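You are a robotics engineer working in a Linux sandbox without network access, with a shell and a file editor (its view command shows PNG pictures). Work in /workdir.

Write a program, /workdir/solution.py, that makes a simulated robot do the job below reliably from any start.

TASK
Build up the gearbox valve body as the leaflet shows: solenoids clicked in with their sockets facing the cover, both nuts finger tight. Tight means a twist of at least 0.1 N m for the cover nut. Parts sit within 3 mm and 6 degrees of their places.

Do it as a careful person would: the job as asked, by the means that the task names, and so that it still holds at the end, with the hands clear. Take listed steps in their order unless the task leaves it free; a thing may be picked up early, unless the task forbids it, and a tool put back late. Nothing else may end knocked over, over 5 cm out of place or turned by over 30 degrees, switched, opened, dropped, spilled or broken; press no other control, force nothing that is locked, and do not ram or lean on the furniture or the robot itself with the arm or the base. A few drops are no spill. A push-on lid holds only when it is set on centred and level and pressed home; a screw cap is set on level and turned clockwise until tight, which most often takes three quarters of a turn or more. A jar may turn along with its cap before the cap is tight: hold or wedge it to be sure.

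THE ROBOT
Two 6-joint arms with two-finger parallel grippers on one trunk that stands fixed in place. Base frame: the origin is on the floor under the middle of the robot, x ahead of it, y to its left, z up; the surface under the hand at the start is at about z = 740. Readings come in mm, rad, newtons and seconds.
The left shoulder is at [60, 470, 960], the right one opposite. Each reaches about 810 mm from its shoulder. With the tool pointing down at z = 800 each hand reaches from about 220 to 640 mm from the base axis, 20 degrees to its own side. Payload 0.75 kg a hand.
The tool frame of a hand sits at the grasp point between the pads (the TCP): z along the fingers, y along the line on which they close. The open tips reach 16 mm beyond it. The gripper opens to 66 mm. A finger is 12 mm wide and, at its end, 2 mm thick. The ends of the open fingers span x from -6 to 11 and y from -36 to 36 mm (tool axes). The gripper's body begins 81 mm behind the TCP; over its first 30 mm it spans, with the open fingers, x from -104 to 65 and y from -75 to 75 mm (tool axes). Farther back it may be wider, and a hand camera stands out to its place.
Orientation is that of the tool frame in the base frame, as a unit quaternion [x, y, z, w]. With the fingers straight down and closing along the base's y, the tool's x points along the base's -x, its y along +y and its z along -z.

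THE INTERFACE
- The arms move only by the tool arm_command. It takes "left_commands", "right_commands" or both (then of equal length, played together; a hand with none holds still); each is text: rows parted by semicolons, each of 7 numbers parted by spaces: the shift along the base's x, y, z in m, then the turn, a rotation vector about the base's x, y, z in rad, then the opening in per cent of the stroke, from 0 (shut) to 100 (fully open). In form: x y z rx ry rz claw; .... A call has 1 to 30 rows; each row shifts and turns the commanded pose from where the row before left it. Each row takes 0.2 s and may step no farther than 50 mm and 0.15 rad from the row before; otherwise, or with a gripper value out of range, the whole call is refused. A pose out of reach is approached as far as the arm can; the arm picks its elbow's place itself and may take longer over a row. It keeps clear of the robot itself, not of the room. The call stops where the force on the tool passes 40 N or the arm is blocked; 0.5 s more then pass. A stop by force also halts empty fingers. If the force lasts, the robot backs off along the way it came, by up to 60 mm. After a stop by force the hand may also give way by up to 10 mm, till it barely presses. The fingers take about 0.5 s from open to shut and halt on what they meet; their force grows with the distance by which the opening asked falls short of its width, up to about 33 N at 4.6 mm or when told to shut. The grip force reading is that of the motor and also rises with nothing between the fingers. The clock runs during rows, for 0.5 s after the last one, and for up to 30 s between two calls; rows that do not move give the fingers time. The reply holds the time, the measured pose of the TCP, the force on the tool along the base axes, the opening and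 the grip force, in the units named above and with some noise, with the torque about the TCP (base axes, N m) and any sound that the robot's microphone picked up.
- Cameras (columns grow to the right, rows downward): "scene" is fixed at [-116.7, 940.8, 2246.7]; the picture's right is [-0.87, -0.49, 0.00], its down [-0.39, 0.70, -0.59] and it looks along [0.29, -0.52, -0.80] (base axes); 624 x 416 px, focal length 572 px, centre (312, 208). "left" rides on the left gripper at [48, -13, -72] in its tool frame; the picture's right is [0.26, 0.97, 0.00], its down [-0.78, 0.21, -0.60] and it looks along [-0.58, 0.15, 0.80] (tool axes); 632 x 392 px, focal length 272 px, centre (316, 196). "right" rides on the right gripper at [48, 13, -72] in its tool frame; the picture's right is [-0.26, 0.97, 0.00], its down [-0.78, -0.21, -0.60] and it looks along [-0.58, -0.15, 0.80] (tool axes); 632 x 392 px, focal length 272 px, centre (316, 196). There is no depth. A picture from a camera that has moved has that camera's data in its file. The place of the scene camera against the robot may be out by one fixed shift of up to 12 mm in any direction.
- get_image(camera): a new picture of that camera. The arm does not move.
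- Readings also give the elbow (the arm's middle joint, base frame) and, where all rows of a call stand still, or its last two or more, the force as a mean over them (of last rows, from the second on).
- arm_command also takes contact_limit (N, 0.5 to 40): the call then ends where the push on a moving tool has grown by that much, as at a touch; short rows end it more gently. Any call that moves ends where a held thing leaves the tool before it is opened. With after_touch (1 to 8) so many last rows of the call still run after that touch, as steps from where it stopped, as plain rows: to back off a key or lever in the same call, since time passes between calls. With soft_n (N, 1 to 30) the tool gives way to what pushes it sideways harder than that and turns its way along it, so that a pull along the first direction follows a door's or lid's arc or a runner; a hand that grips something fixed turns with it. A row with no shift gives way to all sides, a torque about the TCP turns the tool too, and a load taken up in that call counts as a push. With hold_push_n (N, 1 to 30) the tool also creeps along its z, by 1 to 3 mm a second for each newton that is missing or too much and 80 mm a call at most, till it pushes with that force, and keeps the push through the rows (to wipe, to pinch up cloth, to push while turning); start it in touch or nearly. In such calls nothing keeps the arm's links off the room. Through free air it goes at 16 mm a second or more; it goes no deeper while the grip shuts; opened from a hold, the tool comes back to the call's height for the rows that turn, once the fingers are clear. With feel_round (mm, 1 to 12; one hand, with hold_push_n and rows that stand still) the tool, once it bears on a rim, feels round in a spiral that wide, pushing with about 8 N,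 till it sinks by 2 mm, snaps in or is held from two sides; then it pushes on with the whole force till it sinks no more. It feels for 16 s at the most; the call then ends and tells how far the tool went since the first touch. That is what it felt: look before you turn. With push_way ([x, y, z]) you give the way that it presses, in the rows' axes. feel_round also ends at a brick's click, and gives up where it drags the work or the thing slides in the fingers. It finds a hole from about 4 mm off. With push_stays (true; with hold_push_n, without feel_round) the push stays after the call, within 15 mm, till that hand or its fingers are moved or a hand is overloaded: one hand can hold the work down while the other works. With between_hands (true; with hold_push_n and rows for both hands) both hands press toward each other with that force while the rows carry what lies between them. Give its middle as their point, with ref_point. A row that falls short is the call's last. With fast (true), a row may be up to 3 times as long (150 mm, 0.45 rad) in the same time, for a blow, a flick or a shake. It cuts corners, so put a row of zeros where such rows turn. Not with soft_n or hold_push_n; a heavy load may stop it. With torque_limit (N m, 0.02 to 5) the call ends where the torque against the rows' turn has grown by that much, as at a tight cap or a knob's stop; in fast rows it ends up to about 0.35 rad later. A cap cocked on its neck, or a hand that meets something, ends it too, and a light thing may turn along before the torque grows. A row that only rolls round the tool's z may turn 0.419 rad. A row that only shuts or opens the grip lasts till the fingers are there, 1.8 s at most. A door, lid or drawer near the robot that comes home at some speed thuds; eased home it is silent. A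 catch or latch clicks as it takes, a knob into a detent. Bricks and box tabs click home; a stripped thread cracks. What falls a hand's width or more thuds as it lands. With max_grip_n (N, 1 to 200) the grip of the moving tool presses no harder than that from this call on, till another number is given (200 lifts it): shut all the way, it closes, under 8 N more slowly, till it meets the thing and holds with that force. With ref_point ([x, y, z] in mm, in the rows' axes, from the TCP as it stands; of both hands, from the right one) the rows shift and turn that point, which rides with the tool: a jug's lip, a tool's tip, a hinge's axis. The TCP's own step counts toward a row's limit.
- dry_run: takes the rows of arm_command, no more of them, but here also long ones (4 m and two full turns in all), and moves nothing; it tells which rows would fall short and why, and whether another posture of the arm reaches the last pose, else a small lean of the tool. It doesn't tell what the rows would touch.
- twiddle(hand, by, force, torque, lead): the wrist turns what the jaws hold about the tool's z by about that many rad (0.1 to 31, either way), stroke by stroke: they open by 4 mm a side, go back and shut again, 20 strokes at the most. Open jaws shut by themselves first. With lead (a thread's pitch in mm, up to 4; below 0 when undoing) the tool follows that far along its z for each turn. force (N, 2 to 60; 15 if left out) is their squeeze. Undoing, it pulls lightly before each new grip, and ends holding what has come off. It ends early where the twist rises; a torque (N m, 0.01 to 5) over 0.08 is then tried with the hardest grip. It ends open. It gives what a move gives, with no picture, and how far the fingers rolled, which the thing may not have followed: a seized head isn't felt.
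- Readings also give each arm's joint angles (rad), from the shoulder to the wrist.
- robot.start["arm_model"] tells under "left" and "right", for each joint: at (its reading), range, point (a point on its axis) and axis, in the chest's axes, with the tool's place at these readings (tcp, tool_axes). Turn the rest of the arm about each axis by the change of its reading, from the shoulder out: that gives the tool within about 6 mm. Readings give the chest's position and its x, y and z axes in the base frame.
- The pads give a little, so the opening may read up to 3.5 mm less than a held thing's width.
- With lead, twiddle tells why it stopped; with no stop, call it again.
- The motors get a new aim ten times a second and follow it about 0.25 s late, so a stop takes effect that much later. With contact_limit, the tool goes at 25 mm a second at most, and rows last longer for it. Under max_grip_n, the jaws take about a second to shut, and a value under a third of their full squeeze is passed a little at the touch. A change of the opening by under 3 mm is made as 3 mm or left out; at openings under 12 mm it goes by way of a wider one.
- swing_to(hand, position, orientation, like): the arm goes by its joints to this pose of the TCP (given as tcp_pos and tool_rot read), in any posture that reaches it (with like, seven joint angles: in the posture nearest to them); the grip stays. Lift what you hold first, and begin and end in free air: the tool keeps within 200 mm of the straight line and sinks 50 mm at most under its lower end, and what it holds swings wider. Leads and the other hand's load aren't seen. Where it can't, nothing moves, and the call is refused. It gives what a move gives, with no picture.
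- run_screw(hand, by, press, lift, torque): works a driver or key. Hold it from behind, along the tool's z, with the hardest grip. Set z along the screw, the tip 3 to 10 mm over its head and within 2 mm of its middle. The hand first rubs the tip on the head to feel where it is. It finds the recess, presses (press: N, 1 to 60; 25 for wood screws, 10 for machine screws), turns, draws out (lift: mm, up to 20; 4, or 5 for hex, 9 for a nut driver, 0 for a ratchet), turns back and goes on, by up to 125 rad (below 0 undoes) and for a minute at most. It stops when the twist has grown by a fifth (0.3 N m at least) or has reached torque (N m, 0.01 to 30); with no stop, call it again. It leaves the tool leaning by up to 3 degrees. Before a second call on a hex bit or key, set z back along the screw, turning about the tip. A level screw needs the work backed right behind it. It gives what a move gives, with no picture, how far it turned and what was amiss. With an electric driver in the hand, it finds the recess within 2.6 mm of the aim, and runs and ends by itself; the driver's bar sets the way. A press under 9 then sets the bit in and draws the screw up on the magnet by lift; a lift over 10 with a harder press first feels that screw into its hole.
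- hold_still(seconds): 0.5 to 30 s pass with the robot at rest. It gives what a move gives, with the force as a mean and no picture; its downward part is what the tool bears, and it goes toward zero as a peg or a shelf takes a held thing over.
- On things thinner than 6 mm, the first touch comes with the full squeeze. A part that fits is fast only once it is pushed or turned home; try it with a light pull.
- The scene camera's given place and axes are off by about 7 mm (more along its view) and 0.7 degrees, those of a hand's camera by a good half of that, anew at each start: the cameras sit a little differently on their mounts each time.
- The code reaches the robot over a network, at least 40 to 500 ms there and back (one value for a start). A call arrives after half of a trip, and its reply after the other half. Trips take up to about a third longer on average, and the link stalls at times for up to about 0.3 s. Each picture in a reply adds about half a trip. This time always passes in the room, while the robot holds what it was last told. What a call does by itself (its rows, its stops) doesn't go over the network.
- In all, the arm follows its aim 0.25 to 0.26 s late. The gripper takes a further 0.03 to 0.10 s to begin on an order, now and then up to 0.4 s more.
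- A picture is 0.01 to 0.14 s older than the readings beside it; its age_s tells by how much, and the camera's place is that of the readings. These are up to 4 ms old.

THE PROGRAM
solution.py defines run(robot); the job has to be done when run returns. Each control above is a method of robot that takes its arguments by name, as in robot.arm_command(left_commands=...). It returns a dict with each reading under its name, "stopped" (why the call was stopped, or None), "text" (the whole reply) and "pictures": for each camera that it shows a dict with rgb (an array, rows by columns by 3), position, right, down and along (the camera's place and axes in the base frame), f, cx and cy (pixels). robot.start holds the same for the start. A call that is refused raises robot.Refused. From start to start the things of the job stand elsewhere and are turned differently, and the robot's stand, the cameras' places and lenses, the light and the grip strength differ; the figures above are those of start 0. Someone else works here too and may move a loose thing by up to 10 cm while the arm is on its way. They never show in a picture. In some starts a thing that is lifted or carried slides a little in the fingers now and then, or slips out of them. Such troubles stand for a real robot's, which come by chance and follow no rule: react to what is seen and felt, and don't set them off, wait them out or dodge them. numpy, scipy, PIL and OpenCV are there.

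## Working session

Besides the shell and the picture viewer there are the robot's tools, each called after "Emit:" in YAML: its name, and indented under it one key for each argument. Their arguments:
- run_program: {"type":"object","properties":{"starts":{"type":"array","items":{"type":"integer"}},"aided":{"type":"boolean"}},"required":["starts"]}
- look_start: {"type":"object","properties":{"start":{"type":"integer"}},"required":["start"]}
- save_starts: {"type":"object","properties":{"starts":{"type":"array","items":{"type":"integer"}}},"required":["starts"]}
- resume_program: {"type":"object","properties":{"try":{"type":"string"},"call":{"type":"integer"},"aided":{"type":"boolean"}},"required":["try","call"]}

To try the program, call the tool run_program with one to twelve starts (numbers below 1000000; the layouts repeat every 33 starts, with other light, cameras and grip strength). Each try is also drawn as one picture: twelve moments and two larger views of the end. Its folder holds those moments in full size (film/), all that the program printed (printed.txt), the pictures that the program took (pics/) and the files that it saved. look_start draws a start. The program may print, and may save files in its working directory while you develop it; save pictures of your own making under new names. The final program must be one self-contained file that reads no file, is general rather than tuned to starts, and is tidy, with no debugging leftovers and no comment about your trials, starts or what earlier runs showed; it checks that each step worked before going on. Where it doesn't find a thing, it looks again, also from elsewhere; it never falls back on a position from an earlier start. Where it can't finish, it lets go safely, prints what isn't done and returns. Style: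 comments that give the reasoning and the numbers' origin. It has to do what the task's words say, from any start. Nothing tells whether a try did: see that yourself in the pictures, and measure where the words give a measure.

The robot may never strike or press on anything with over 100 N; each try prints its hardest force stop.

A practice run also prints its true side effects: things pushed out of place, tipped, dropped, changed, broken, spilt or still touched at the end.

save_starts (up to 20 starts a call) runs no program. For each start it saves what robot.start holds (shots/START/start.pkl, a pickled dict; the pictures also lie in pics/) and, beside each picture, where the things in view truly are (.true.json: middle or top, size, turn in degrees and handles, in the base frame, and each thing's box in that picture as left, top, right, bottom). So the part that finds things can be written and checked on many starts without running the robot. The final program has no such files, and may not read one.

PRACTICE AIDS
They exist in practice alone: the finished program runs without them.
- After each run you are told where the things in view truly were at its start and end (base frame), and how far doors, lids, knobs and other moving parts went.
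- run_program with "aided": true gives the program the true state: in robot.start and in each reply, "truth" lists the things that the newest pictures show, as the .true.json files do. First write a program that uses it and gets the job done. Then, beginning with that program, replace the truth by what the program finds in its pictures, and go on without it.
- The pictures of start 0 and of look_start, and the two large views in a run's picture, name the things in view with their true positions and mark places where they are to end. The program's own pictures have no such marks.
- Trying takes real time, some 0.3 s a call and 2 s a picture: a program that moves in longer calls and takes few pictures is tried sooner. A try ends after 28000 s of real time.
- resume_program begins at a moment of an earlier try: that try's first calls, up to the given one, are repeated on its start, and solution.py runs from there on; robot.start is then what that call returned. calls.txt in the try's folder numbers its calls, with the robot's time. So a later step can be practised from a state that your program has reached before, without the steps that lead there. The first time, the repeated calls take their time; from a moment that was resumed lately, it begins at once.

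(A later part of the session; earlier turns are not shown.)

```bash
cd /workdir; cut -c1-210 runs/016_start0/notes.txt | sed 's/  */ /g; s/\[ /[/g' | head -150
```

```text
left 8 [0. 4.09 3.6 -11.22 -30.39 17.31 0.44 -1.1 -0.07 -2.88 -0.68 5.84 -6.98 -52.58 3.13 -4.07]
survey left 300 [('sol', 'ora', 0.8, True), ('sol', 'gre', 1.42, True), ('sol', 'yel', 1.55, True), ('sol', 'yel', 0.77, True), ('sol', 'blu', 0.97, True), ('sol', 'blu', 0.91, True), ('cov', 'gre', 1.72, True)
right 8 [-0. -1.18 2.19 44.09 -27.51 20.91 4.32 0.06 -8.91 -4.22 5.27 -6.46 0.38 -57.6 0.48 -16.71]
survey right -235 [('scr', 'bla', 0.98, True), ('scr', 'bla', 0.63, True), ('pip', 'bra', 1.29, True), ('pip', 'bra', 0.29, False), ('spr', 'whi', 1.41, True), ('spr', 'red', 0.4, True), ('spr', 'pur', 0.49, Tr
solenoid orange left [49.9 -105. ] [-10. 40. 0.] 10.14 0.0 0.0 call 60
 pick 62 76 0.78 0.78 [-1.74 -1.24 -0.14 0.05 -0.03 -1.09]
 at [0.1 0.58 0.16 -0.22 -0.03 0.2 ]
 width 26.5 [-0.09 0.78 0.16 -0.26 -0.04 0.31]
 body 62 0.9 [-0.27 -0.78 -1.06 -0.05 0.03 -0.16]
 hold 72 35 0.36 [0.14 -0.22 0.27 -0.07 -0.18 0.1 ] 62 0.65 [0.17 0.02 0.52 0.05 -1.46 -0.97]
 over [-1.12 1.13 -1.87 0.35 0.36 0.15] 595.8
 inside [-0.59 -0.28 -0.98 -0.29 -0.01 0.38] [2.3 -2.4 1.7]
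 down [-0.93 -0.45 0.97 -0.1 -0.25 0.06] [-2.1 2.2 4.9]
 press 5.6 [-0.83 -0.46 0.77 0.04 -0.3 -0.02] [1.5 -2. 10.6] 26.5
 #84 t=131.6 arm_command None ['heard: snap']
 press 11.2 [-0.56 -0.72 -0.33 0.24 -0.08 0.18] [-3.3 6.2 15.4] 26.5
 body 52 1.0 [0.66 -0.36 -0.6 0.04 -0.03 -0.1 ]
 misfit 88 73 0.72 0.72 [0.49 -0.35 -1.19 0.19 -1.4 1.09] 0.26
solenoid blue left [49.9 -63. ] [-10. 35. 0.] 4.8 0.0 0.0 call 88
 pick 90 81 0.82 0.82 [-0.43 0.08 -1.02 0.04 -0.06 -1.08]
 at [-0.33 0.29 -0.15 -0.11 0.23 0.04]
 width 26.5 [-0.31 0.1 -0.71 0.06 0.07 -0.05]
 body 67 0.89 [0.11 -0.38 -0.54 0. -0.08 0.02]
 hold 97 50 0.53 [0.06 -0.11 -0.46 0.04 -0.46 -0.18] 60 0.65 [-1.22 0.36 0.71 0.03 -0.46 -0.67]
 over [0.16 -2.05 1.43 -0.22 -0.12 -0.16] 571.55
 inside [-0.88 -0.26 0.75 0.18 -0.02 -0.3 ] [0. 0.5 1.6]
 down [-0.79 -0.52 0.61 0.13 0.01 -0.22] [-0.1 -1. 0.5]
 press 5.6 [-0.43 -0.44 0.21 0.14 -0.24 -0.34] [-2.4 4.4 8. ] 26.5
 press 11.2 [-0.51 -0.33 0.11 0.12 -0.1 -0.22] [-0.3 0.3 12.9] 26.5
 press 16.8 [-0.5 -0.23 0.1 0.12 -0.1 0.13] [-1.9 1.7 17.2] 26.5
 press 22.4 [-0.4 -0.03 -0.01 0.05 -0.09 0.35] [-0.9 1.3 21.3] 26.5
 #112 t=170.9 arm_command None ['heard: snap']
 press 28.0 [0.1 -0.03 -0.81 0.05 -0.09 0.35] [1. -0.1 22.3] 26.5
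 body 51 1.0 [0.01 -0.25 -0.15 -0.05 -0.02 -0.08]
 misfit 116 86 0.89 0.89 [0.22 -0.24 -1.1 0.2 -0.54 2.58] 0.28
solenoid green left [49.9 -21. ] [-10. 25. 0.] 2.42 0.0 0.0 call 116
 pick 118 81 0.86 0.86 [-1.32 0.79 -0.74 -0.03 -0.06 -0.09]
 at [0.29 -0.47 0.74 -0.12 -0.03 -0.06]
 width 26.5 [0.57 -0.4 0.83 0.08 -0.1 -0.37]
 body 78 0.93 [-0.02 -0.1 -0.53 0.06 -0.05 -0.02]
 hold 128 44 0.51 [0.16 -0.16 -0.29 -0.03 -0.14 -0.26] 49 0.59 [0.64 -0.22 -1.01 -0.09 -1.05 -0.56]
 over [0.21 -0.31 -1.15 0.07 0.02 -0.02] 569.07
 inside [-0.76 -0.25 -0.35 -0.06 -0.06 -0.07] [-0.4 -0.7 0. ]
 down [-0.83 -0.28 0.52 -0.01 0.05 -0.31] [0.1 -1. 1. ]
 press 5.6 [-0.65 -0.4 0.04 -0.06 -0.16 -0.2 ] [2.2 -1.9 11.6] 26.5
 press 11.2 [-0.54 -0.4 0.02 0.01 -0.06 0.04] [-1.7 1.7 13.3] 26.5
 #141 t=209.0 arm_command None ['heard: snap']
 press 16.8 [0.07 0.02 -0.88 -0.11 0.09 0.14] [2.8 -2.5 18.5] 26.5
 body 54 0.98 [-0.15 0.03 -0.31 -0.04 -0.01 -0.06]
 misfit 145 86 0.91 0.91 [0.11 -0.03 -1.36 0.17 -0.2 2.15] 0.32
solenoid yellow left [49.9 21. ] [-10. 20. 0.] 2.02 0.0 0.0 call 145
 pick 147 83 0.91 0.91 [-2.21 -0.22 -0.17 -0.01 0.05 0.48]
 at [0.43 0.44 -0.45 0.09 -0.07 -0.06]
 width 26.5 [0.84 -0.14 -0.33 0.02 -0.07 -0.32]
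 body 79 0.89 [-0.2 -0.3 -0.26 0.01 -0.06 -0. ]
 hold 156 52 0.66 [-0.03 -0.33 0.59 0.06 -0.08 -0.31] 50 0.64 [-0.55 0.06 1.63 -0.12 -0.79 -1.27]
 over [-0.03 -0.41 -0.28 -0.12 0.01 0.03] 556.89
 inside [1.61 -0.92 7.37 -0.14 -0.69 -0.34] [-0.3 -0.2 10.7]
 body 71 0.88 [-0.23 0.08 -0.28 0.01 -0.01 -0.07]
 hold 163 50 0.63 [-0.34 0.21 0.37 -0.07 0.42 -0.08] 50 0.61 [-0.54 -0.02 0.34 -0.04 2.67 -0.06]
 over [-0.14 -0.3 -0.47 0.07 0.17 0.13] 555.24
 inside [0.17 -0.34 1.86 -0.1 -0.27 0.08] [2. -1.4 1.2]
 down [-0.07 -0.76 1.62 0.1 0.07 -0.24] [0. -0.6 2.5]
 press 5.6 [0. -0.68 1.34 0.08 -0.16 -0.25] [-3.9 2.3 8.5] 26.5
 press 11.2 [-0.11 -0.6 0.85 0.04 -0.27 -0.14] [-2.5 2.2 15.1] 26.5
 #173 t=250.3 arm_command None ['heard: snap']
 press 16.8 [-0.7 -0.09 -0.17 0.16 -0.04 -0. ] [-3.4 2.6 21.7] 26.5
 body 56 1.0 [-0.12 0.08 -0.34 -0.04 -0.04 0.04]
 misfit 177 81 0.87 0.87 [-0.15 -0. -0.91 0.19 -1.04 0.03] 0.36
solenoid yellow left [49.9 63. ] [-10. 20. 0.] 2.02 0.0 0.0 call 177
 pick 179 85 0.91 0.91 [-1.53 -0.22 -0.67 -0.01 0.08 0.66]
 at [0.08 -0.27 -0.36 -0.16 -0.24 -0.08]
 width 26.5 [0.31 -0.25 -0.35 -0.2 -0.14 0.04]
 body 55 0.83 [-0.38 -0.14 -0.34 -0.01 0.06 -0.03]
 hold 187 40 0.5 [-0.23 -0.2 0.3 -0.08 0.06 -0.36] 44 0.56 [-0.65 0.27 1.64 -0.1 0.38 -1.84]
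 over [0.16 0.25 0.24 0.01 0.05 -0.2 ] 530.83
 inside [-0.23 0.08 7.26 -0.2 -0.26 0.1 ] [-5.3 3.7 8.5]
 body 52 0.84 [-0.09 -0.25 -0.07 -0.01 -0.01 0.03]
 hold 197 35 0.44 [-0.15 -0.2 0.37 -0.08 0.16 -0.39] 49 0.63 [-0.74 0.21 1.86 -0.09 0.81 -1.3 ]
 over [0.26 0.07 0.45 -0.14 -0.02 0.12] 527.33
 inside [0.35 -0.76 5.26 0.17 -0.51 -0.07] [-1.6 0.1 9.5]
 over [0.26 -0.2 -0.36 0.01 0.08 0.03] 525.97
 inside [0.08 0.12 7.27 0.08 -0.39 -0.09] [-5.4 2.4 9.4]
 over [1.07 -0.6 0.77 0.12 -0.29 -0.19] 525.66
 inside [1.86 -0.77 2.87 -0.2 -0.47 0.09] [1. -3. 1.5]
 down [1.38 -0.51 1.86 -0.29 -0.34 -0.06] [1.5 -1.8 1.7]
 press 5.6 [1.06 -0.35 0.86 -0.07 -0.47 -0.14] [-0.7 0.3 7.2] 26.5
 press 11.2 [1.16 -0.24 0.76 -0.22 -0.45 0.06] [2.6 -1.1 13.1] 26.5
 press 16.8 [1.26 -0.24 0.65 -0.12 -0.35 0.19] [-0.3 0.1 16.8] 26.5
 #228 t=312.0 arm_command None ['heard: snap']
 press 22.4 [1.35 -0.46 -0.35 -0.05 -0.47 0.32] [3.6 -2.7 20.3] 26.5
 body 30 1.0 [-0.05 -0.26 -0.23 -0.04 -0.04 0.03]
 misfit 232 81 0.87 0.87 [0.02 -0.17 -1.15 0.15 -1.07 -0.28] 0.35
solenoid blue left [49.9 105. ] [-10. 20. 0.] 1.79 0.0 0.0 call 232
 pick 234 79 0.87 0.87 [-2.35 0.81 -0.12 -0.04 0.06 -0.8 ]
 at [-0.64 0.22 -0.15 -0.14 0.02 -0.11]
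 width 26.5 [-1.13 -0.76 -0.46 -0.16 0.24 -0.21]
 body 35 0.76 [-0.05 -0.16 0.15 0.02 0.03 0.03]
 hold 241 50 0.62 [0.51 -0.27 -0.13 -0.09 -0.23 -0.38] 49 0.64 [0.61 -0.05 -0.11 -0.13 -1.19 -0.8 ]
 over [0.33 0.01 -0.56 0.03 -0.07 -0.38] 507.75
 inside [0.16 -0.2 1.37 -0.06 -0.52 -0.3 ] [2. -1.6 0.7]
 down [0.4 -0.33 1.13 0.07 -0.17 -0.29] [1.1 -1.1 1.9]
 press 5.6 [0.49 -0.24 0.74 -0.09 -0.26 -0.08] [-2.3 0. 10.2] 26.5
 press 11.2 [0.49 -0.24 0.64 -0.09 -0.26 -0.08] [-0.6 0.1 13.5] 26.5
 #248 t=342.1 arm_command None ['heard: snap']
 press 16.8 [-0.31 -0.35 -0.57 0.01 -0.16 0.04] [-1.8 0.5 18.3] 26.5
 body 13 0.65 [-0.26 -0.35 -0.05 -0.01 0.01 0.03]
 misfit 252 84 0.9 0.9 [-0.06 -0.25 -1.24 0.15 -0.12 1.93] 0.33
screen black right [0.8 -80. ] [0. 25. 0.] 2.07 75.0 45.0 call 252
 pick 255 40 0.85 0.85 [1.27 -1.1 -0.33 0. 0.01 0.06]
 at [0.54 0.15 0.57 0.14 -0.01 0.2 ]
 width 12.2 [0.63 -0.16 0.37 0.06 -0.04 0.03]
 body 164 0.91 [-0.26 0.04 -1.02 -0.05 -0.12 -0.15]
 hold 263 23 0.55 [-0.27 0.37 0.15 -0.04 -0.13 0.11] 30 0.7 [-2.75 0.03 3.13 -0.01 3.24 0.36]
 over [0.59 -0.26 1.27 0.05 -0.05 -0.04] 546.74
 inside [0.56 0.07 0.78 0.03 -0.21 0.12] [0.8 1.1 2. ]
 down [0.79 1.02 4.5 0.21 -0.38 0.07] [-0.8 -0.2 5.1]
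 press 5.0 [0.7 0.9 1.79 0.06 -0.48 0.27] [0.7 1.5 7.3] 12.2
 press 10.0 [0.82 1.18 -0.52 0.06 -0.48 0.27] [5.1 6.5 9.7] 12.2
 press 15.0 [0.85 1.07 -1.5 0.14 -0.33 0.2 ] [5.7 6.7 13.7] 12.2
 body 146 0.91 [0.27 0.13 -0.64 0.02 -0.1 -0.05]
 misfit 280 33 0.82 0.82 [-0.21 -0.21 -0.5 -0.08 0.04 0.07] 0.55
 tamp 0 25 1.6 25.0
 press 6.25 [0.21 -0.13 -0.23 -0.03 -0.22 -0.06] [-1.9 -1.2 12. ]
 press 12.5 [0.11 -0.31 -0.23 -0.07 -0.12 -0.05] [-2.6 -1.7 16. ]
 press 18.75 [0.05 -0.62 -0.08 0.08 0.02 0.14] [-0.5 -1.4 21.1]
 press 25.0 [-0.09 -1.2 0.18 -0.13 -0.04 0.06] [-1.2 -0.8 24.4]
 body 152 0.93 [0.18 0.01 -0.38 0.07 -0.16 -0.04]
 misfit 290 36 0.9 0.9 [-0.09 -0.32 -0.46 -0.18 0.04 0.05] 0.65
screen black right [0.8 -115. ] [0. 15. 0.] 0.99 45.0 45.0 call 290
 pick 292 41 0.89 0.89 [-0.49 -1.99 0.42 -0.02 -0.01 0. ]
 at [-0.15 -0.15 -0.25 0.1 0.14 -0.08]
 width 12.2 [0.84 -0.58 -0.19 0.08 -0.17 -0.72]
 body 131 0.75 [-0.08 0.19 -0.49 0.03 0.02 -0.02]
 hold 299 30 0.81 [-0.4 0.14 -0.18 -0.05 -0.12 0.08] 35 0.83 [0.44 0.37 -1.75 -0.08 2.71 1.24]
 over [-1.69 -1.91 -2.64 -0.36 0.29 0.06] 572.28
 inside [0.52 0.35 6.54 0.3 -0.43 0.06] [0.7 1. 12.4]
 body 134 0.77 [-0. -0.02 -0.55 0.03 0.02 -0.03]
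 hold 310 32 0.84 [0.21 -0.05 -0.23 -0.01 0.22 0.01] 35 0.69 [5.14 0.48 6.91 -0. -1. -0.08]
 over [0.05 0.54 2.25 0.13 -0.12 -0.15] 571.69
 inside [-0.38 0.42 6.51 0.46 -0.36 -0.21] [-3.7 -3.4 4.4]
 over [-0.61 -3.11 0.11 -0.28 0.19 0.05] 572.63
 inside [-0.03 -1.68 1.19 -0.29 -0.06 -0.13] [0.1 0. 1.9]
 down [0.08 -1.68 3.45 -0.08 0.26 -0.15] [-1.9 -2.9 4. ]
 press 5.0 [0.1 -1.93 0.75 0.01 0.05 -0.19] [1. 0.2 7.8] 12.2
 press 10.0 [0. -2.04 0.36 -0. 0.03 -0.05] [-2.4 -4. 13. ] 12.2
 press 15.0 [0.01 -2.14 0.36 -0.02 0.02 0.05] [1. 0. 16.2] 12.2
 body 98 0.73 [0.23 0.15 -0.34 0.06 0.01 -0.08]
 misfit 337 34 0.89 0.89 [-0.29 -0.27 -1.13 -0.14 -0.02 0.05] 0.73
 tamp 0 25 1.0 20.0
```

View /workdir/runs/016_start0/film.png

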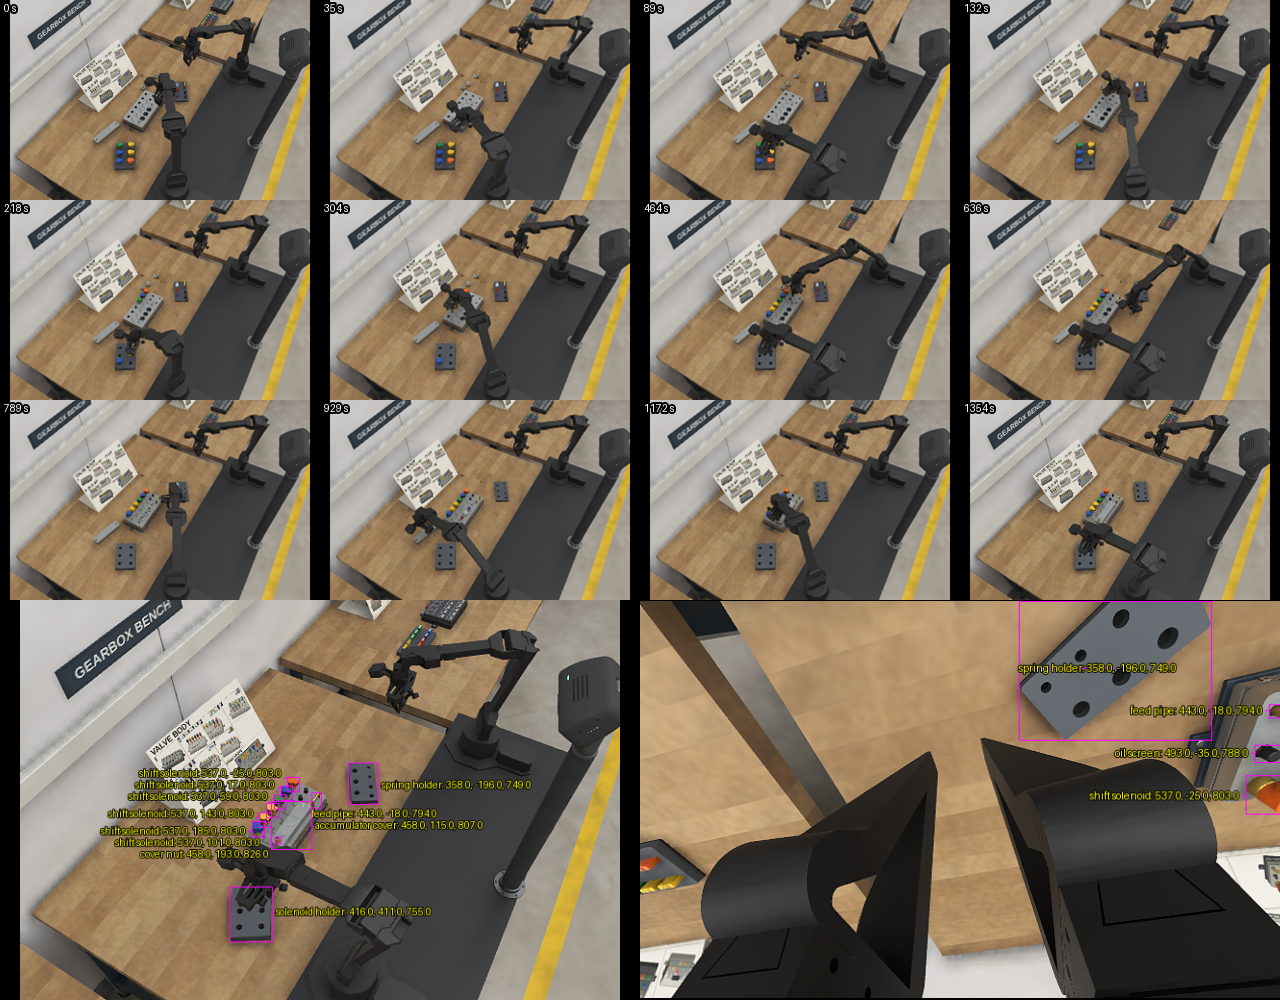

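```bash
cd /workdir && cat > tmp/n.sh <<'E'
#!/bin/bash
sed 's/  */ /g; s/\[ /[/g; s/ \]/]/g' /workdir/runs/$1/notes.txt | cut -c1-${2:-230}
E
chmod +x tmp/n.sh; tmp/n.sh 016_start0 420 | tail -n +156 | grep -v '^ body\|^ at '
```

```text
 misfit 352 34 0.89 0.89 [-0.35 -0.25 -1.24 -0.11 0.08 0.05] 0.78
pipe brass right [-49.2 -98.] [90. 15. 0.] 1.67 0.0 0.0 call 352
 pick 354 51 0.88 0.88 [1.41 -1.36 -0.48 0.01 -0.03 1.15]
 width 8.2 [0.3 0.04 -0.46 0.14 -0.17 0.12]
 hold 364 44 0.81 [0.42 -0.38 -0.18 0.08 0.11 -0.15] 42 0.76 [-0.31 -0.34 -0.09 -0.11 4.66 0.41]
 over [-0.62 -0.07 1.07 0.02 0.09 -0.07] 565.64
 inside [-0.73 0.74 2.86 0.08 -0.03 0.09] [-1.4 -2.6 3.4]
 down [-0.5 0.34 2.43 -0.02 0.01 0.1] [0.7 1.7 2.7]
 press 6.0 [-0.85 0.2 -0.35 0.13 -0.03 0.23] [2. 2.3 5.5] 8.2
 press 12.0 [-0.51 0.48 -3.14 0.21 0.07 0.06] [3.4 3.7 9.8] 8.2
 misfit 380 38 0.84 0.84 [0.77 0.04 0.28 -0. 0.06 -0.02] 1.3
 tamp 0.28 25 0.6 15.0
 press 6.25 [0.16 -1.88 -0.37 -0.18 -0.18 -0.15] [-0.4 -1.7 7.6]
 press 12.5 [0.56 -1.87 -0.36 -0.21 -0.07 -0.14] [-3.2 -5.9 15.7]
 press 18.75 [0.56 -1.97 -0.26 -0.21 -0.07 -0.14] [-0.9 -1.3 21.2]
 press 25.0 [0.65 -1.96 -0.29 -0.31 -0.08 -0.29] [-1.1 -3.6 27.3]
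 misfit 395 34 0.72 0.72 [-0.05 0.34 0.2 0.17 0.06 -0.6] 0.71
piston grey right stop [-165. -80.] [0. 20. 0.] 1.0 30.0 60.0 call 395
 pick 397 100 0.93 0.93 [0.4 0.66 0. 0.01 -0.05 0.19]
 width 28.6 [0.94 0.22 0.29 -0.01 -0.37 0.09]
 hold 412 91 0.98 [-0.84 -0.05 0.02 0. -0.09 -0.02] 90 0.97 [-0.95 -0.07 0.25 -0.01 -0.26 0.07]
 set down [1.85 1.88 0.6 0.36 -0.05 0.06]
piston grey left [-34.2 75.1] [0. 0. 0.] 0.0 -120.0 -30.0 call 417
 pick 420 85 0.88 0.88 [2.55 2.5 1.12 -0.01 0.03 -0.08]
 width 28.6 [-0.94 1.71 -1.99 0.32 0.22 0.07]
 hold 433 71 0.86 [-0.13 0.05 0.2 -0.02 -0.13 0.] 70 0.84 [-0.16 0.05 0.33 -0.02 -0.41 -0.03]
 over [-0.12 -0.37 0.35 -0.09 0.08 -0.13] 517.87
 inside [0.19 -0.14 3.97 -0.05 -0.16 -0.15] [-0.5 0.3 4.9]
 down [0.28 -0.34 9.07 -0.06 -0.16 0.21] [-3.4 2.2 12.8]
 press 5.0 [-0.15 0.06 1.28 -0.09 -0.27 -0.03] [-0.5 0.6 9.8] 28.2
 press 10.0 [-0.15 0.06 1.28 -0.09 -0.27 -0.03] [-1.1 0.7 14.7] 28.2
 press 15.0 [-0.15 0.06 1.28 -0.09 -0.27 -0.03] [-3. 2.2 19.2] 28.2
 misfit 447 61 0.88 0.88 [-0.5 0.23 4.66 -0.14 -0.64 0.05] 0.55
 tamp 4.66 25 0.0 0.0
 press 6.25 [0.8 -0.35 2.44 -0.32 -0.28 -0.02] [-0.7 -1.1 17.2]
 press 12.5 [0.8 -0.25 2.44 -0.32 -0.28 0.09] [-0.7 0.7 22.3]
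 press 18.75 [0.8 -0.25 2.44 -0.32 -0.28 0.09] [-2.1 0.8 26.8]
 press 25.0 [0.9 -0.26 2.44 -0.21 -0.31 0.09] [-4.2 1.6 30.]
 misfit 459 67 1.0 1.0 [0.03 -0.29 2.77 0. -0.05 0.16] 0.59
piston grey right stop [-165. -80.] [0. 5. 0.] 0.11 30.0 60.0 call 459
 pick 462 96 0.95 0.95 [0.09 -0.08 0.65 -0. -0. 0.3]
 width 28.9 [-3.43 -0.26 -4.34 -0.01 0.75 0.23]
 hold 477 80 0.95 [0.22 0. 0.26 0.03 -0.06 -0.] 80 0.94 [0.2 -0.01 0.35 0.02 -0.18 -0.06]
 set down [-0.22 1.44 0.79 0.46 -0.11 0.08]
piston grey left [-34.2 35.1] [0. 0. 0.] 0.0 -120.0 -45.0 call 482
 pick 485 87 0.88 0.88 [0.54 1.74 1.16 -0.02 0.06 -0.1]
 width 28.9 [-0.54 -0.37 -0.94 -0.13 -0.06 0.06]
 hold 491 70 0.83 [0.07 0.08 0.28 -0.01 0.01 -0.02] 69 0.81 [0. 0.1 0.44 -0.02 0.02 -0.3]
 over [-1.32 1.32 -3.32 0.35 0.35 0.02] 543.23
 inside [0.04 0.52 2.3 -0.03 -0.24 0.] [1.4 -0.5 3.2]
 down [0.03 0.14 2.78 -0.04 0.02 -0.15] [-0.2 0.8 3.7]
 press 5.0 [-0.18 0.54 -0.03 0.1 0.08 -0.] [2.3 -1.7 12.4] 28.9
 press 10.0 [-0.08 0.64 -0.03 0. 0.12 -0.15] [1.3 -0.2 14.2] 28.9
 press 15.0 [-0.08 0.64 -0.03 0. 0.12 -0.15] [0.4 1.3 19.4] 28.9
 misfit 508 63 0.94 0.94 [-0.12 0.53 2.97 -0.15 -0.06 -0.08] 0.55
 tamp 2.97 25 0.0 0.0
 press 6.25 [0.51 -0.29 2.34 -0.25 -0.29 -0.03] [-3.8 5. 13.3]
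 press 12.5 [0.51 -0.19 2.34 -0.25 -0.29 -0.03] [-2.8 2. 18.7]
 press 18.75 [0.61 -0.18 2.34 -0.25 -0.29 -0.03] [-0.3 0.4 28.5]
 press 25.0 [0.61 -0.18 2.34 -0.25 -0.29 -0.03] [-1.5 2.1 30.6]
 misfit 523 66 0.99 0.99 [-0.09 0.08 2.11 -0.08 -0.07 0.03] 0.61
piston grey right [-34.2 -4.9] [0. 30. 0.] 6.18 45.0 75.0 call 523
 pick 526 105 0.96 0.96 [0.58 0.6 -0.46 0.04 -0.05 0.05]
 width 28.6 [1.52 -1.12 0.06 0.15 -0.11 -0.28]
 hold 536 87 0.92 [-0.09 -0.08 -0.16 0.01 0.02 0.03] 87 0.92 [-0.06 -0.08 -0.23 0.01 0.05 0.07]
 over [-0.37 -0.65 0.39 -0.21 -0.03 0.16] 586.46
 inside [0.24 -0.3 2.3 -0.11 0.27 -0.13] [-2.7 -4.2 4.4]
 down [0.64 0.31 5.62 0.19 0.04 -0.14] [-0.2 -1. 6.5]
 press 5.0 [0.08 -0.31 0.79 -0. -0.01 0.07] [2.3 2.9 7.7] 28.6
 press 10.0 [0. -0.42 -0.11 0.02 0.01 -0.02] [0.6 0.4 12.6] 28.2
 press 15.0 [0. -0.42 -0.11 0.02 0.01 -0.02] [-1.9 -2. 16.3] 28.2
 misfit 553 69 0.97 0.97 [-0.09 -0.22 3.12 0.19 -0.11 -0.09] 0.38
 tamp 3.12 25 4.11 35.0
 press 6.25 [0.49 0.6 2.48 0.1 -0.02 -0.07] [-0.2 -1.4 10.2]
 press 12.5 [0.49 0.51 2.38 0.05 0.07 -0.05] [-0.2 -0.3 15.8]
 press 18.75 [0.4 0.41 2.48 0.03 0.02 0.09] [1.8 2.3 19.2]
 press 25.0 [0.37 0.22 2.47 -0.03 -0.01 -0.03] [5.9 7.5 26.1]
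 misfit 566 69 1.0 1.0 [-0.28 -0.12 1.68 0.19 0.06 0.04] 0.4
spring red right stop [-165. -80.] [0. 0. 0.] 0.0 45.0 60.0 call 566
 pick 568 46 0.87 0.87 [-0.43 -0.97 0.19 0. 0.01 -0.06]
 width 16.3 [0.11 0.56 -0.42 0.04 -0.1 -0.22]
 hold 577 38 0.78 [0.21 -0.15 0.17 -0.01 -0.05 0.02] 32 0.67 [1.36 0.03 -2.25 -0.04 -0.89 0.]
 set down [0.59 0.59 -0.11 0.2 -0.16 0.08]
spring red left [-34.2 75.1] [0. 0. 0.] 0.0 -120.0 -30.0 call 582
 pick 585 55 0.82 0.82 [1.5 0.13 -0.32 0.02 -0.01 0.12]
 width 16.3 [0.39 0.42 -0.88 0.03 -0.03 0.07]
 hold 594 30 0.67 [-0.03 0.12 -0.09 0.08 0.17 0.01] 33 0.75 [-0.11 0.12 -0.13 0.1 0.77 0.07]
 over [0.18 0.56 -0.05 -0.16 -0.04 -0.] 519.1
 inside [-0.39 1.06 -0.14 -0.17 -0.03 -0.02] [1.9 0.2 1.8]
 down [-0.32 0.85 1.58 -0.24 -0.25 -0.04] [1.1 0.2 3.7]
 press 3.0 [-0.32 0.85 1.58 -0.24 -0.25 -0.04] [-1. 1.4 8.2] 16.3
 misfit 603 31 0.61 0.61 [0.12 0.33 0.36 0. 0.34 -0.] 0.97
spring white right stop [-165. -80.] [0. 0. 0.] 0.0 30.0 60.0 call 603
 pick 606 46 0.87 0.87 [-0.65 -0.94 -0.11 0. 0.01 -0.22]
 width 16.7 [0.69 -0.12 0.28 0.01 -0.09 0.16]
 hold 613 41 0.8 [0.05 -0.01 -0.04 -0.02 0.04 0.01] 40 0.78 [0.06 0. -0.16 -0.02 0.18 0.13]
 set down [0.01 -0.04 -0.21 0.03 -0.15 -0.23]
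spring white left [-34.2 35.1] [0. 0. 0.] 0.0 -120.0 -45.0 call 621
 pick 624 51 0.76 0.76 [0.19 -0.17 0.89 0.04 0.06 0.09]
 width 16.7 [-0.61 0.15 0.21 -0.11 0.18 0.07]
 hold 631 40 0.85 [-0.16 -0.12 -0.07 -0.03 0.16 -0.] 38 0.84 [-0.43 -0.03 0.27 -0.04 0.73 0.02]
 over [-0.15 0.28 0.69 0.05 -0.14 -0.1] 544.08
 inside [-0.69 -0.84 0.41 -0.47 -0.17 -0.01] [-0.4 -0.2 1.5]
 down [0.68 -0.84 2.31 -0.16 -0.3 -0.02] [2.1 -0.7 9.6]
 press 3.0 [0.88 -0.84 2.32 -0.2 -0.41 -0.02] [-0.4 0.5 10.5] 16.7
 misfit 642 34 0.64 0.64 [0.01 -0.36 4.56 -0.25 0.02 0.26] 0.86
spring purple left [-34.2 -4.9] [0. 30. 0.] 3.09 -60.0 -45.0 call 642
 pick 644 48 0.81 0.81 [-0.44 -3.86 -0.3 0. 0.02 0.06]
 width 16.7 [0.65 -1.62 4.08 -0.4 -0.32 0.07]
 hold 664 43 0.69 [-0.82 0.18 -0.03 -0.07 0.01 0.27] 45 0.75 [-2.28 0.4 2.18 -0.01 3.16 0.51]
 over [0.91 -1.56 2.71 -0.43 0.07 0.07] 463.47
 inside [-0.11 -1.18 1.01 -0.14 0.07 -0.1] [1.2 0. 2.3]
 down [-0.25 -1.09 1.12 -0.15 0.08 -0.12] [0. -0.3 1.1]
 press 3.0 [0.02 -1.2 1.04 -0.25 -0.15 -0.14] [-0.8 2.4 8.7] 16.7
 misfit 679 42 0.76 0.76 [-0.59 -1.12 2.08 0.71 0.71 0.06] 0.51
cover grey left [-34.2 35.1] [90. 0. 0.] 1.17 180.0 180.0 call 679
 pick 682 125 0.92 0.92 [0.02 -0.87 0.41 -0.23 0.1 0.]
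 width 43.9 [-0.1 0.35 -0.11 0.15 -0.4 -0.07]
 hold 695 90 0.69 [-0.24 -0.28 -0.22 -0.05 0.41 -0.07] 93 0.7 [-0.23 -0.29 -0.32 -0.02 0.49 -0.08]
 over [-0.81 0.93 -0.35 0.29 0.21 -0.16] 545.25
 inside [-0.06 0.71 3.47 0.04 -0.19 -0.02] [0.3 0.9 -2.1]
 down [0.05 0.52 2.27 0.11 -0.1 -0.06] [0. -0.3 -2.2]
 press 5.0 [-0.25 0.82 0.87 0.19 -0.02 0.1] [2.8 -1.8 1.8] 43.9
 press 10.0 [-0.04 0.94 0.76 0.03 0.14 0.1] [1.9 0.2 8.2] 43.9
 press 15.0 [0.06 0.94 0.66 0.03 0.14 0.1] [0. 0.9 13.6] 43.9
 misfit 712 94 0.69 0.69 [0.54 0.46 0.26 -0.18 -0.39 -0.1] 0.44
 tamp 0.26 25 0.0 0.0
 press 6.25 [1.72 0.5 2.49 -0.26 -0.3 0.24] [-1. 0.8 13.3]
 press 12.5 [1.72 0.5 2.49 -0.26 -0.3 0.24] [-2.8 1.6 19.]
 press 18.75 [1.72 0.5 2.49 -0.26 -0.3 0.24] [0.7 -0.5 22.3]
 press 25.0 [1.82 0.5 2.59 -0.26 -0.3 0.24] [0.1 0.6 26.8]
 misfit 724 115 0.92 0.92 [0.27 0.39 0.49 -0.18 -0.11 0.21] 0.34
nut brass right stop [-165. -80.] [0. 0. 0.] 0.04 0.0 60.0 call 724
 pick 727 50 0.96 0.96 [0.27 -0.14 0.64 -0.02 -0.01 -0.99]
 width 11.9 [-0.43 0.63 0.46 0.12 -0.16 -0.06]
 hold 734 20 0.77 [-0.2 -0.09 -0.13 -0.01 -0.01 -0.01] 21 0.84 [-0.59 -0.16 0.42 -0.01 -2.66 -0.1]
 set down [1.12 1.54 1.06 0.32 -0.37 0.09]
nut brass left [-34.2 113.1] [0. 0. 0.] 0.05 -120.0 -60.0 call 739
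 pick 742 47 0.9 0.9 [2.79 1.49 -0.08 0.01 -0.02 -0.32]
 width 11.9 [0.41 -0.34 0.3 -0.01 0.14 0.2]
 hold 750 20 0.8 [-0.26 0.01 -0.17 0. -0.03 0.01] 18 0.75 [-0.09 -0.08 -0.57 0. -1.95 0.11]
 over [-0.49 -0.07 -0.85 0.11 0.06 0.03] 496.25
 inside [0.02 0.81 0.53 0.13 0.31 0.18] [-2.2 1.3 1.7]
 #760 t=1107.6 twiddle None ['fingers rolled: 13.631', 'strokes: 7']
 twiddle [0.13 -0.28 8.97 -0.84 1.08 -129.56] [-1.6 1.2 -0.7] 41.1
 #761 t=1171.5 twiddle None ['fingers rolled: 9.268', 'strokes: 8']
 twiddle [0.93 -0.06 4.23 -1.07 1.44 -117.22] [-2.1 1.5 -0.4] 21.4
 #762 t=1242.8 twiddle the twist at the wrist rose to the torque asked for ['fingers rolled: 14.975', 'strokes: 7', 'stopped: the twist at the wrist rose to the torque asked for']
 twiddle [3.63 -0.69 4.05 -0.65 1.64 -123.26] [1.3 -0.7 0.1] 41.1
 misfit 764 38 0.9 0.9 [0.61 -0.75 -3.27 -0.05 0.29 0.12] 1.11
nut brass right stop [-165. 40.] [0. 35. 0.] 3.41 0.0 60.0 call 764
 pick 768 53 1.0 1.0 [-0.12 0.26 0.21 -0.01 0.01 0.61]
 width 11.9 [0.16 -0.97 -0. -0.3 -0.24 0.12]
 hold 781 33 1.0 [0.53 0.11 0.27 -0.01 0.02 0.03] 33 1.0 [0.51 0.09 0.35 -0. 0.29 0.15]
 set down [1.13 1.44 0.81 0.59 -0.29 0.21]
nut brass left [-34.2 -42.9] [0. 0. 0.] 5.4 -120.0 -60.0 call 787
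 pick 790 52 1.0 1.0 [2.53 2.01 0.41 0.03 0.02 -0.36]
 width 11.9 [-0.92 -0.47 -0.7 0. 0.35 0.14]
 hold 800 12 0.52 [0.03 -0.05 0.02 0.01 -0.02 -0.02] 14 0.61 [-0.45 0.06 0.72 0. -3.19 -0.12]
 over [1.96 -0.25 2.63 -0.15 -0.45 -0.24] 597.11
 inside [0.4 -0.28 2.89 -0.27 0.02 -0.15] [3.9 -3.7 11.5]
 #811 t=1338.0 twiddle the grip shut on nothing ['fingers rolled: 2.443', 'strokes: 2', 'stopped: the grip shut on nothing']
 twiddle [-3.26 -17.33 1.89 -0.61 -0.18 -146.04] [-3.6 4.2 0.4] 0.0
 #812 t=1340.1 twiddle the jaws are shut, and hold nothing ['fingers rolled: 0.0', 'strokes: 0', 'stopped: the jaws are shut, and hold nothing']
 twiddle [-3.26 -17.33 1.89 -0.61 -0.18 -146.04] [-3.6 3.7 0.9] 0.0
 #813 t=1342.2 twiddle the jaws are shut, and hold nothing ['fingers rolled: 0.0', 'strokes: 0', 'stopped: the jaws are shut, and hold nothing']
 twiddle [-3.26 -17.33 1.89 -0.61 -0.18 -146.04] [-3.7 3.9 1.] 0.0
 misfit 815 24 0.57 0.23 [0.32 -0.46 -8.1 -0.05 -0.05 -19.36] 1.52
cpu 41.26
```

```bash
cd /workdir && tmp/n.sh 016_start7 | grep -v '^ body\|^ at \|^ press' | head -70
```

```text
left 8 [-0. 15.82 -10.72 14.48 62.27 -33.87 -1.26 -0.39 1.78 3.75 0.56 2.29 11.29 53.67 4.13 5.2]
survey left 300 [('sol', 'ora', 1.73, True), ('sol', 'blu', 1.79, True), ('sol', 'blu', 1.66, True), ('sol', 'gre', 1.12, True), ('sol', 'yel', 1.15, True), ('sol', 'yel', 1.12, True), ('cov', 'gre', 0.59, True)] {}
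right 8 [0. 6.82 -4.54 13.62 -52.57 -7.26 -3.08 0.32 6.65 -0.63 2.98 -1.72 -9. 47.14 2.56 -9.85]
survey right -235 [('scr', 'bla', 1.23, True), ('scr', 'bla', 1.03, True), ('pip', 'bra', 0.25, False), ('spr', 'red', 1.38, True), ('spr', 'whi', 1.36, True), ('spr', 'pur', 0.69, True), ('pip', 'bra', 0.35, True), ('pis', 'gre',
solenoid orange left stop [49.9 -21.] [-20. 40. 0.] 9.34 0.0 0.0 call 60
 pick 62 77 0.86 0.86 [-0.12 1.52 0.02 -0.08 -0.04 -0.54]
 width 26.6 [0.21 0.21 -0.12 -0.27 0.2 0.53]
 hold 70 47 0.49 [0.05 -0.38 0.2 -0.05 -0.05 0.04] 60 0.65 [-0.83 -0.24 2.38 0.04 -1.75 1.88]
 over [-1.61 2. -4.71 0.8 0.37 -0.06] 586.56
 inside [0.56 0.54 -1.55 0.19 0.04 0.29] [-0.1 0.4 0.5]
 down [0.4 0.68 -2.1 0.15 0.38 -0.1] [-2.1 3.7 2.]
solenoid orange right [49.9 -105.] [15. 30. 0.] 3.1 0.0 0.0 call 84
 pick 87 79 0.88 0.88 [-0.27 0.31 -3.08 -0.03 -0.06 0.16]
 width 26.5 [-0.41 -0.11 -0.31 -0.11 -0.13 0.22]
 hold 98 49 0.53 [0.17 -0.2 -0.35 -0.15 -0.37 -0.16] 51 0.57 [-0.46 -0.44 0.39 -0.11 -1.5 0.48]
 over [-0.53 0.24 -1.21 0.16 0.09 -0.15] 511.59
 inside [-0.59 0.2 -0.2 -0.05 -0.04 -0.08] [2.1 0.5 0.9]
 down [-0.59 -0.23 0.7 0.12 -0.01 0.18] [1.3 0.9 0.1]
 #108 t=169.5 arm_command None ['heard: snap']
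 misfit 112 74 0.78 0.78 [0.03 0.23 -1.55 -0.03 -0.69 1.28] 0.29
solenoid blue left stop [49.9 -21.] [-20. 45. 0.] 8.72 0.0 0.0 call 112
 pick 115 76 0.93 0.93 [-2.08 1.72 -0.81 -0.12 0. -0.7]
 width 26.6 [-0.5 0.47 -0.74 0.08 0.1 -0.04]
 hold 122 51 0.54 [-0.47 -0.08 0.05 0.03 0.12 -0.01] 50 0.52 [-1.07 -0.3 1.44 -0.08 -1.3 1.45]
 over [0.44 0.4 -0.84 0.16 -0.03 -0.09] 570.5
 inside [-0.04 -0.91 6.4 0.64 -0.69 -0.54] [-1.9 1.8 5.4]
 hold 130 48 0.51 [-0.67 0.02 0.15 0.02 0.36 -0.01] 58 0.61 [-1.44 -0.06 1.59 -0.05 0. 0.95]
 over [-0.36 0.43 -1.05 -0. 0.14 0.09] 570.5
 inside [1.01 -0.91 6.79 0.29 -0.59 0.06] [-3.7 3. 6.9]
 over [0.28 0.45 -0.8 0.13 0.06 0.02] 568.85
 inside [1.55 -0.37 7.2 0.1 -0.62 -0.38] [-4.8 6.4 7.1]
 over [0.36 -0.15 0.48 0.13 0.07 0.01] 569.08
 inside [1.41 -0.22 1.41 -0.14 -0.08 -0.16] [-0.6 2.6 0.7]
 down [1.42 -0.1 1.21 -0.2 -0.05 0.1] [1.1 -1.1 1.1]
solenoid blue right [49.9 -63.] [-5. 40. 0.] 5.43 0.0 0.0 call 150
 pick 153 64 0.81 0.81 [-0.26 0.46 -2.81 -0.08 -0.08 0.07]
 width 26.5 [0.94 0.02 -0.13 -0. -0.15 -0.08]
 hold 167 37 0.39 [-0.4 -0.23 -0.08 -0.05 -0.35 0.08] 52 0.56 [0.92 0.03 -1.36 -0.01 -2.29 -0.61]
 over [-0.47 -0.23 -0.21 -0.04 0.1 -0.26] 545.85
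 inside [0.25 -0.29 2.35 0.21 -0.09 0.06] [0.2 1. 0.]
 down [-0.09 -0.01 2.77 0.26 -0.16 -0.05] [-0.6 0.6 1.5]
 #181 t=270.9 arm_command None ['heard: snap']
 misfit 185 66 0.82 0.82 [0.04 0.73 -1.4 -0.28 -0.72 0.22] 0.29
solenoid green left stop [49.9 105.] [-10. 15. 0.] 1.14 0.0 0.0 call 185
 pick 188 76 0.86 0.86 [-2.43 1.61 -0.76 -0. 0.03 1.64]
 width 26.5 [-0.7 0.46 -0.69 0.25 -0.06 -0.12]
 hold 197 63 0.88 [0.46 -0.12 -0.12 0.03 -0.29 -0.07] 61 0.85 [0.41 -0.09 -0.09 0.05 -0.77 0.17]
 over [0.67 -0.69 -1.01 -0.21 -0.05 -0.04] 573.39
 inside [-0.26 -0.49 0.43 0.14 -0.1 0.15] [0.7 -0.9 1.]
 down [0.04 -0.1 0.7 -0.07 -0.1 0.03] [1.5 -1. 1.]
solenoid green left [49.9 -21.] [-15. 45. 0.] 7.73 0.0 0.0 call 211
 pick 213 63 0.78 0.78 [-0.63 -0.17 -1.75 -0.05 -0.11 -1.8]
 width 26.5 [-0.41 0.28 -0.16 0.05 0.02 -0.15]
 #220 t=324.8 arm_command stopped in row 4 (left hand): the force on the tool passed its limit at 40 N (the readings are from after the stop); the commanded pose is now the measured one ['stopped in row 4 (left hand): the force on
Traceback (most recent call last):
 File "solution.py", line 1332, in run
 try: _run(_Rec(robot))
 ~~~~^^^^^^^^^^^^^
 File "solution.py", line 1300, in run
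 job.fit(seat)
 ~~~~~~~^^^^^^
 File "solution.py", line 1274, in fit
 snapped = self.screw(carry) if seat.kind is NUT else self.insert(carry, True)
 ~~~~~~~~~~~^^^^^^^^^^^^^
 File "solution.py", line 1193, in insert
 T, inside = self.enter(carry)
 ~~~~~~~~~~^^^^^^^
 File "solution.py", line 1170, in enter
 self.travel(arm, at(z=7) @ touch @ seat.T @ carry.last @ inv(arm.hold))
 ~~~~~~~~~~~^^^^^^^^^^^^^^^^^^^^^^^^^^^^^^^^^^^^^^^^^^^^^^^^^^^^^^^^^^^^
```

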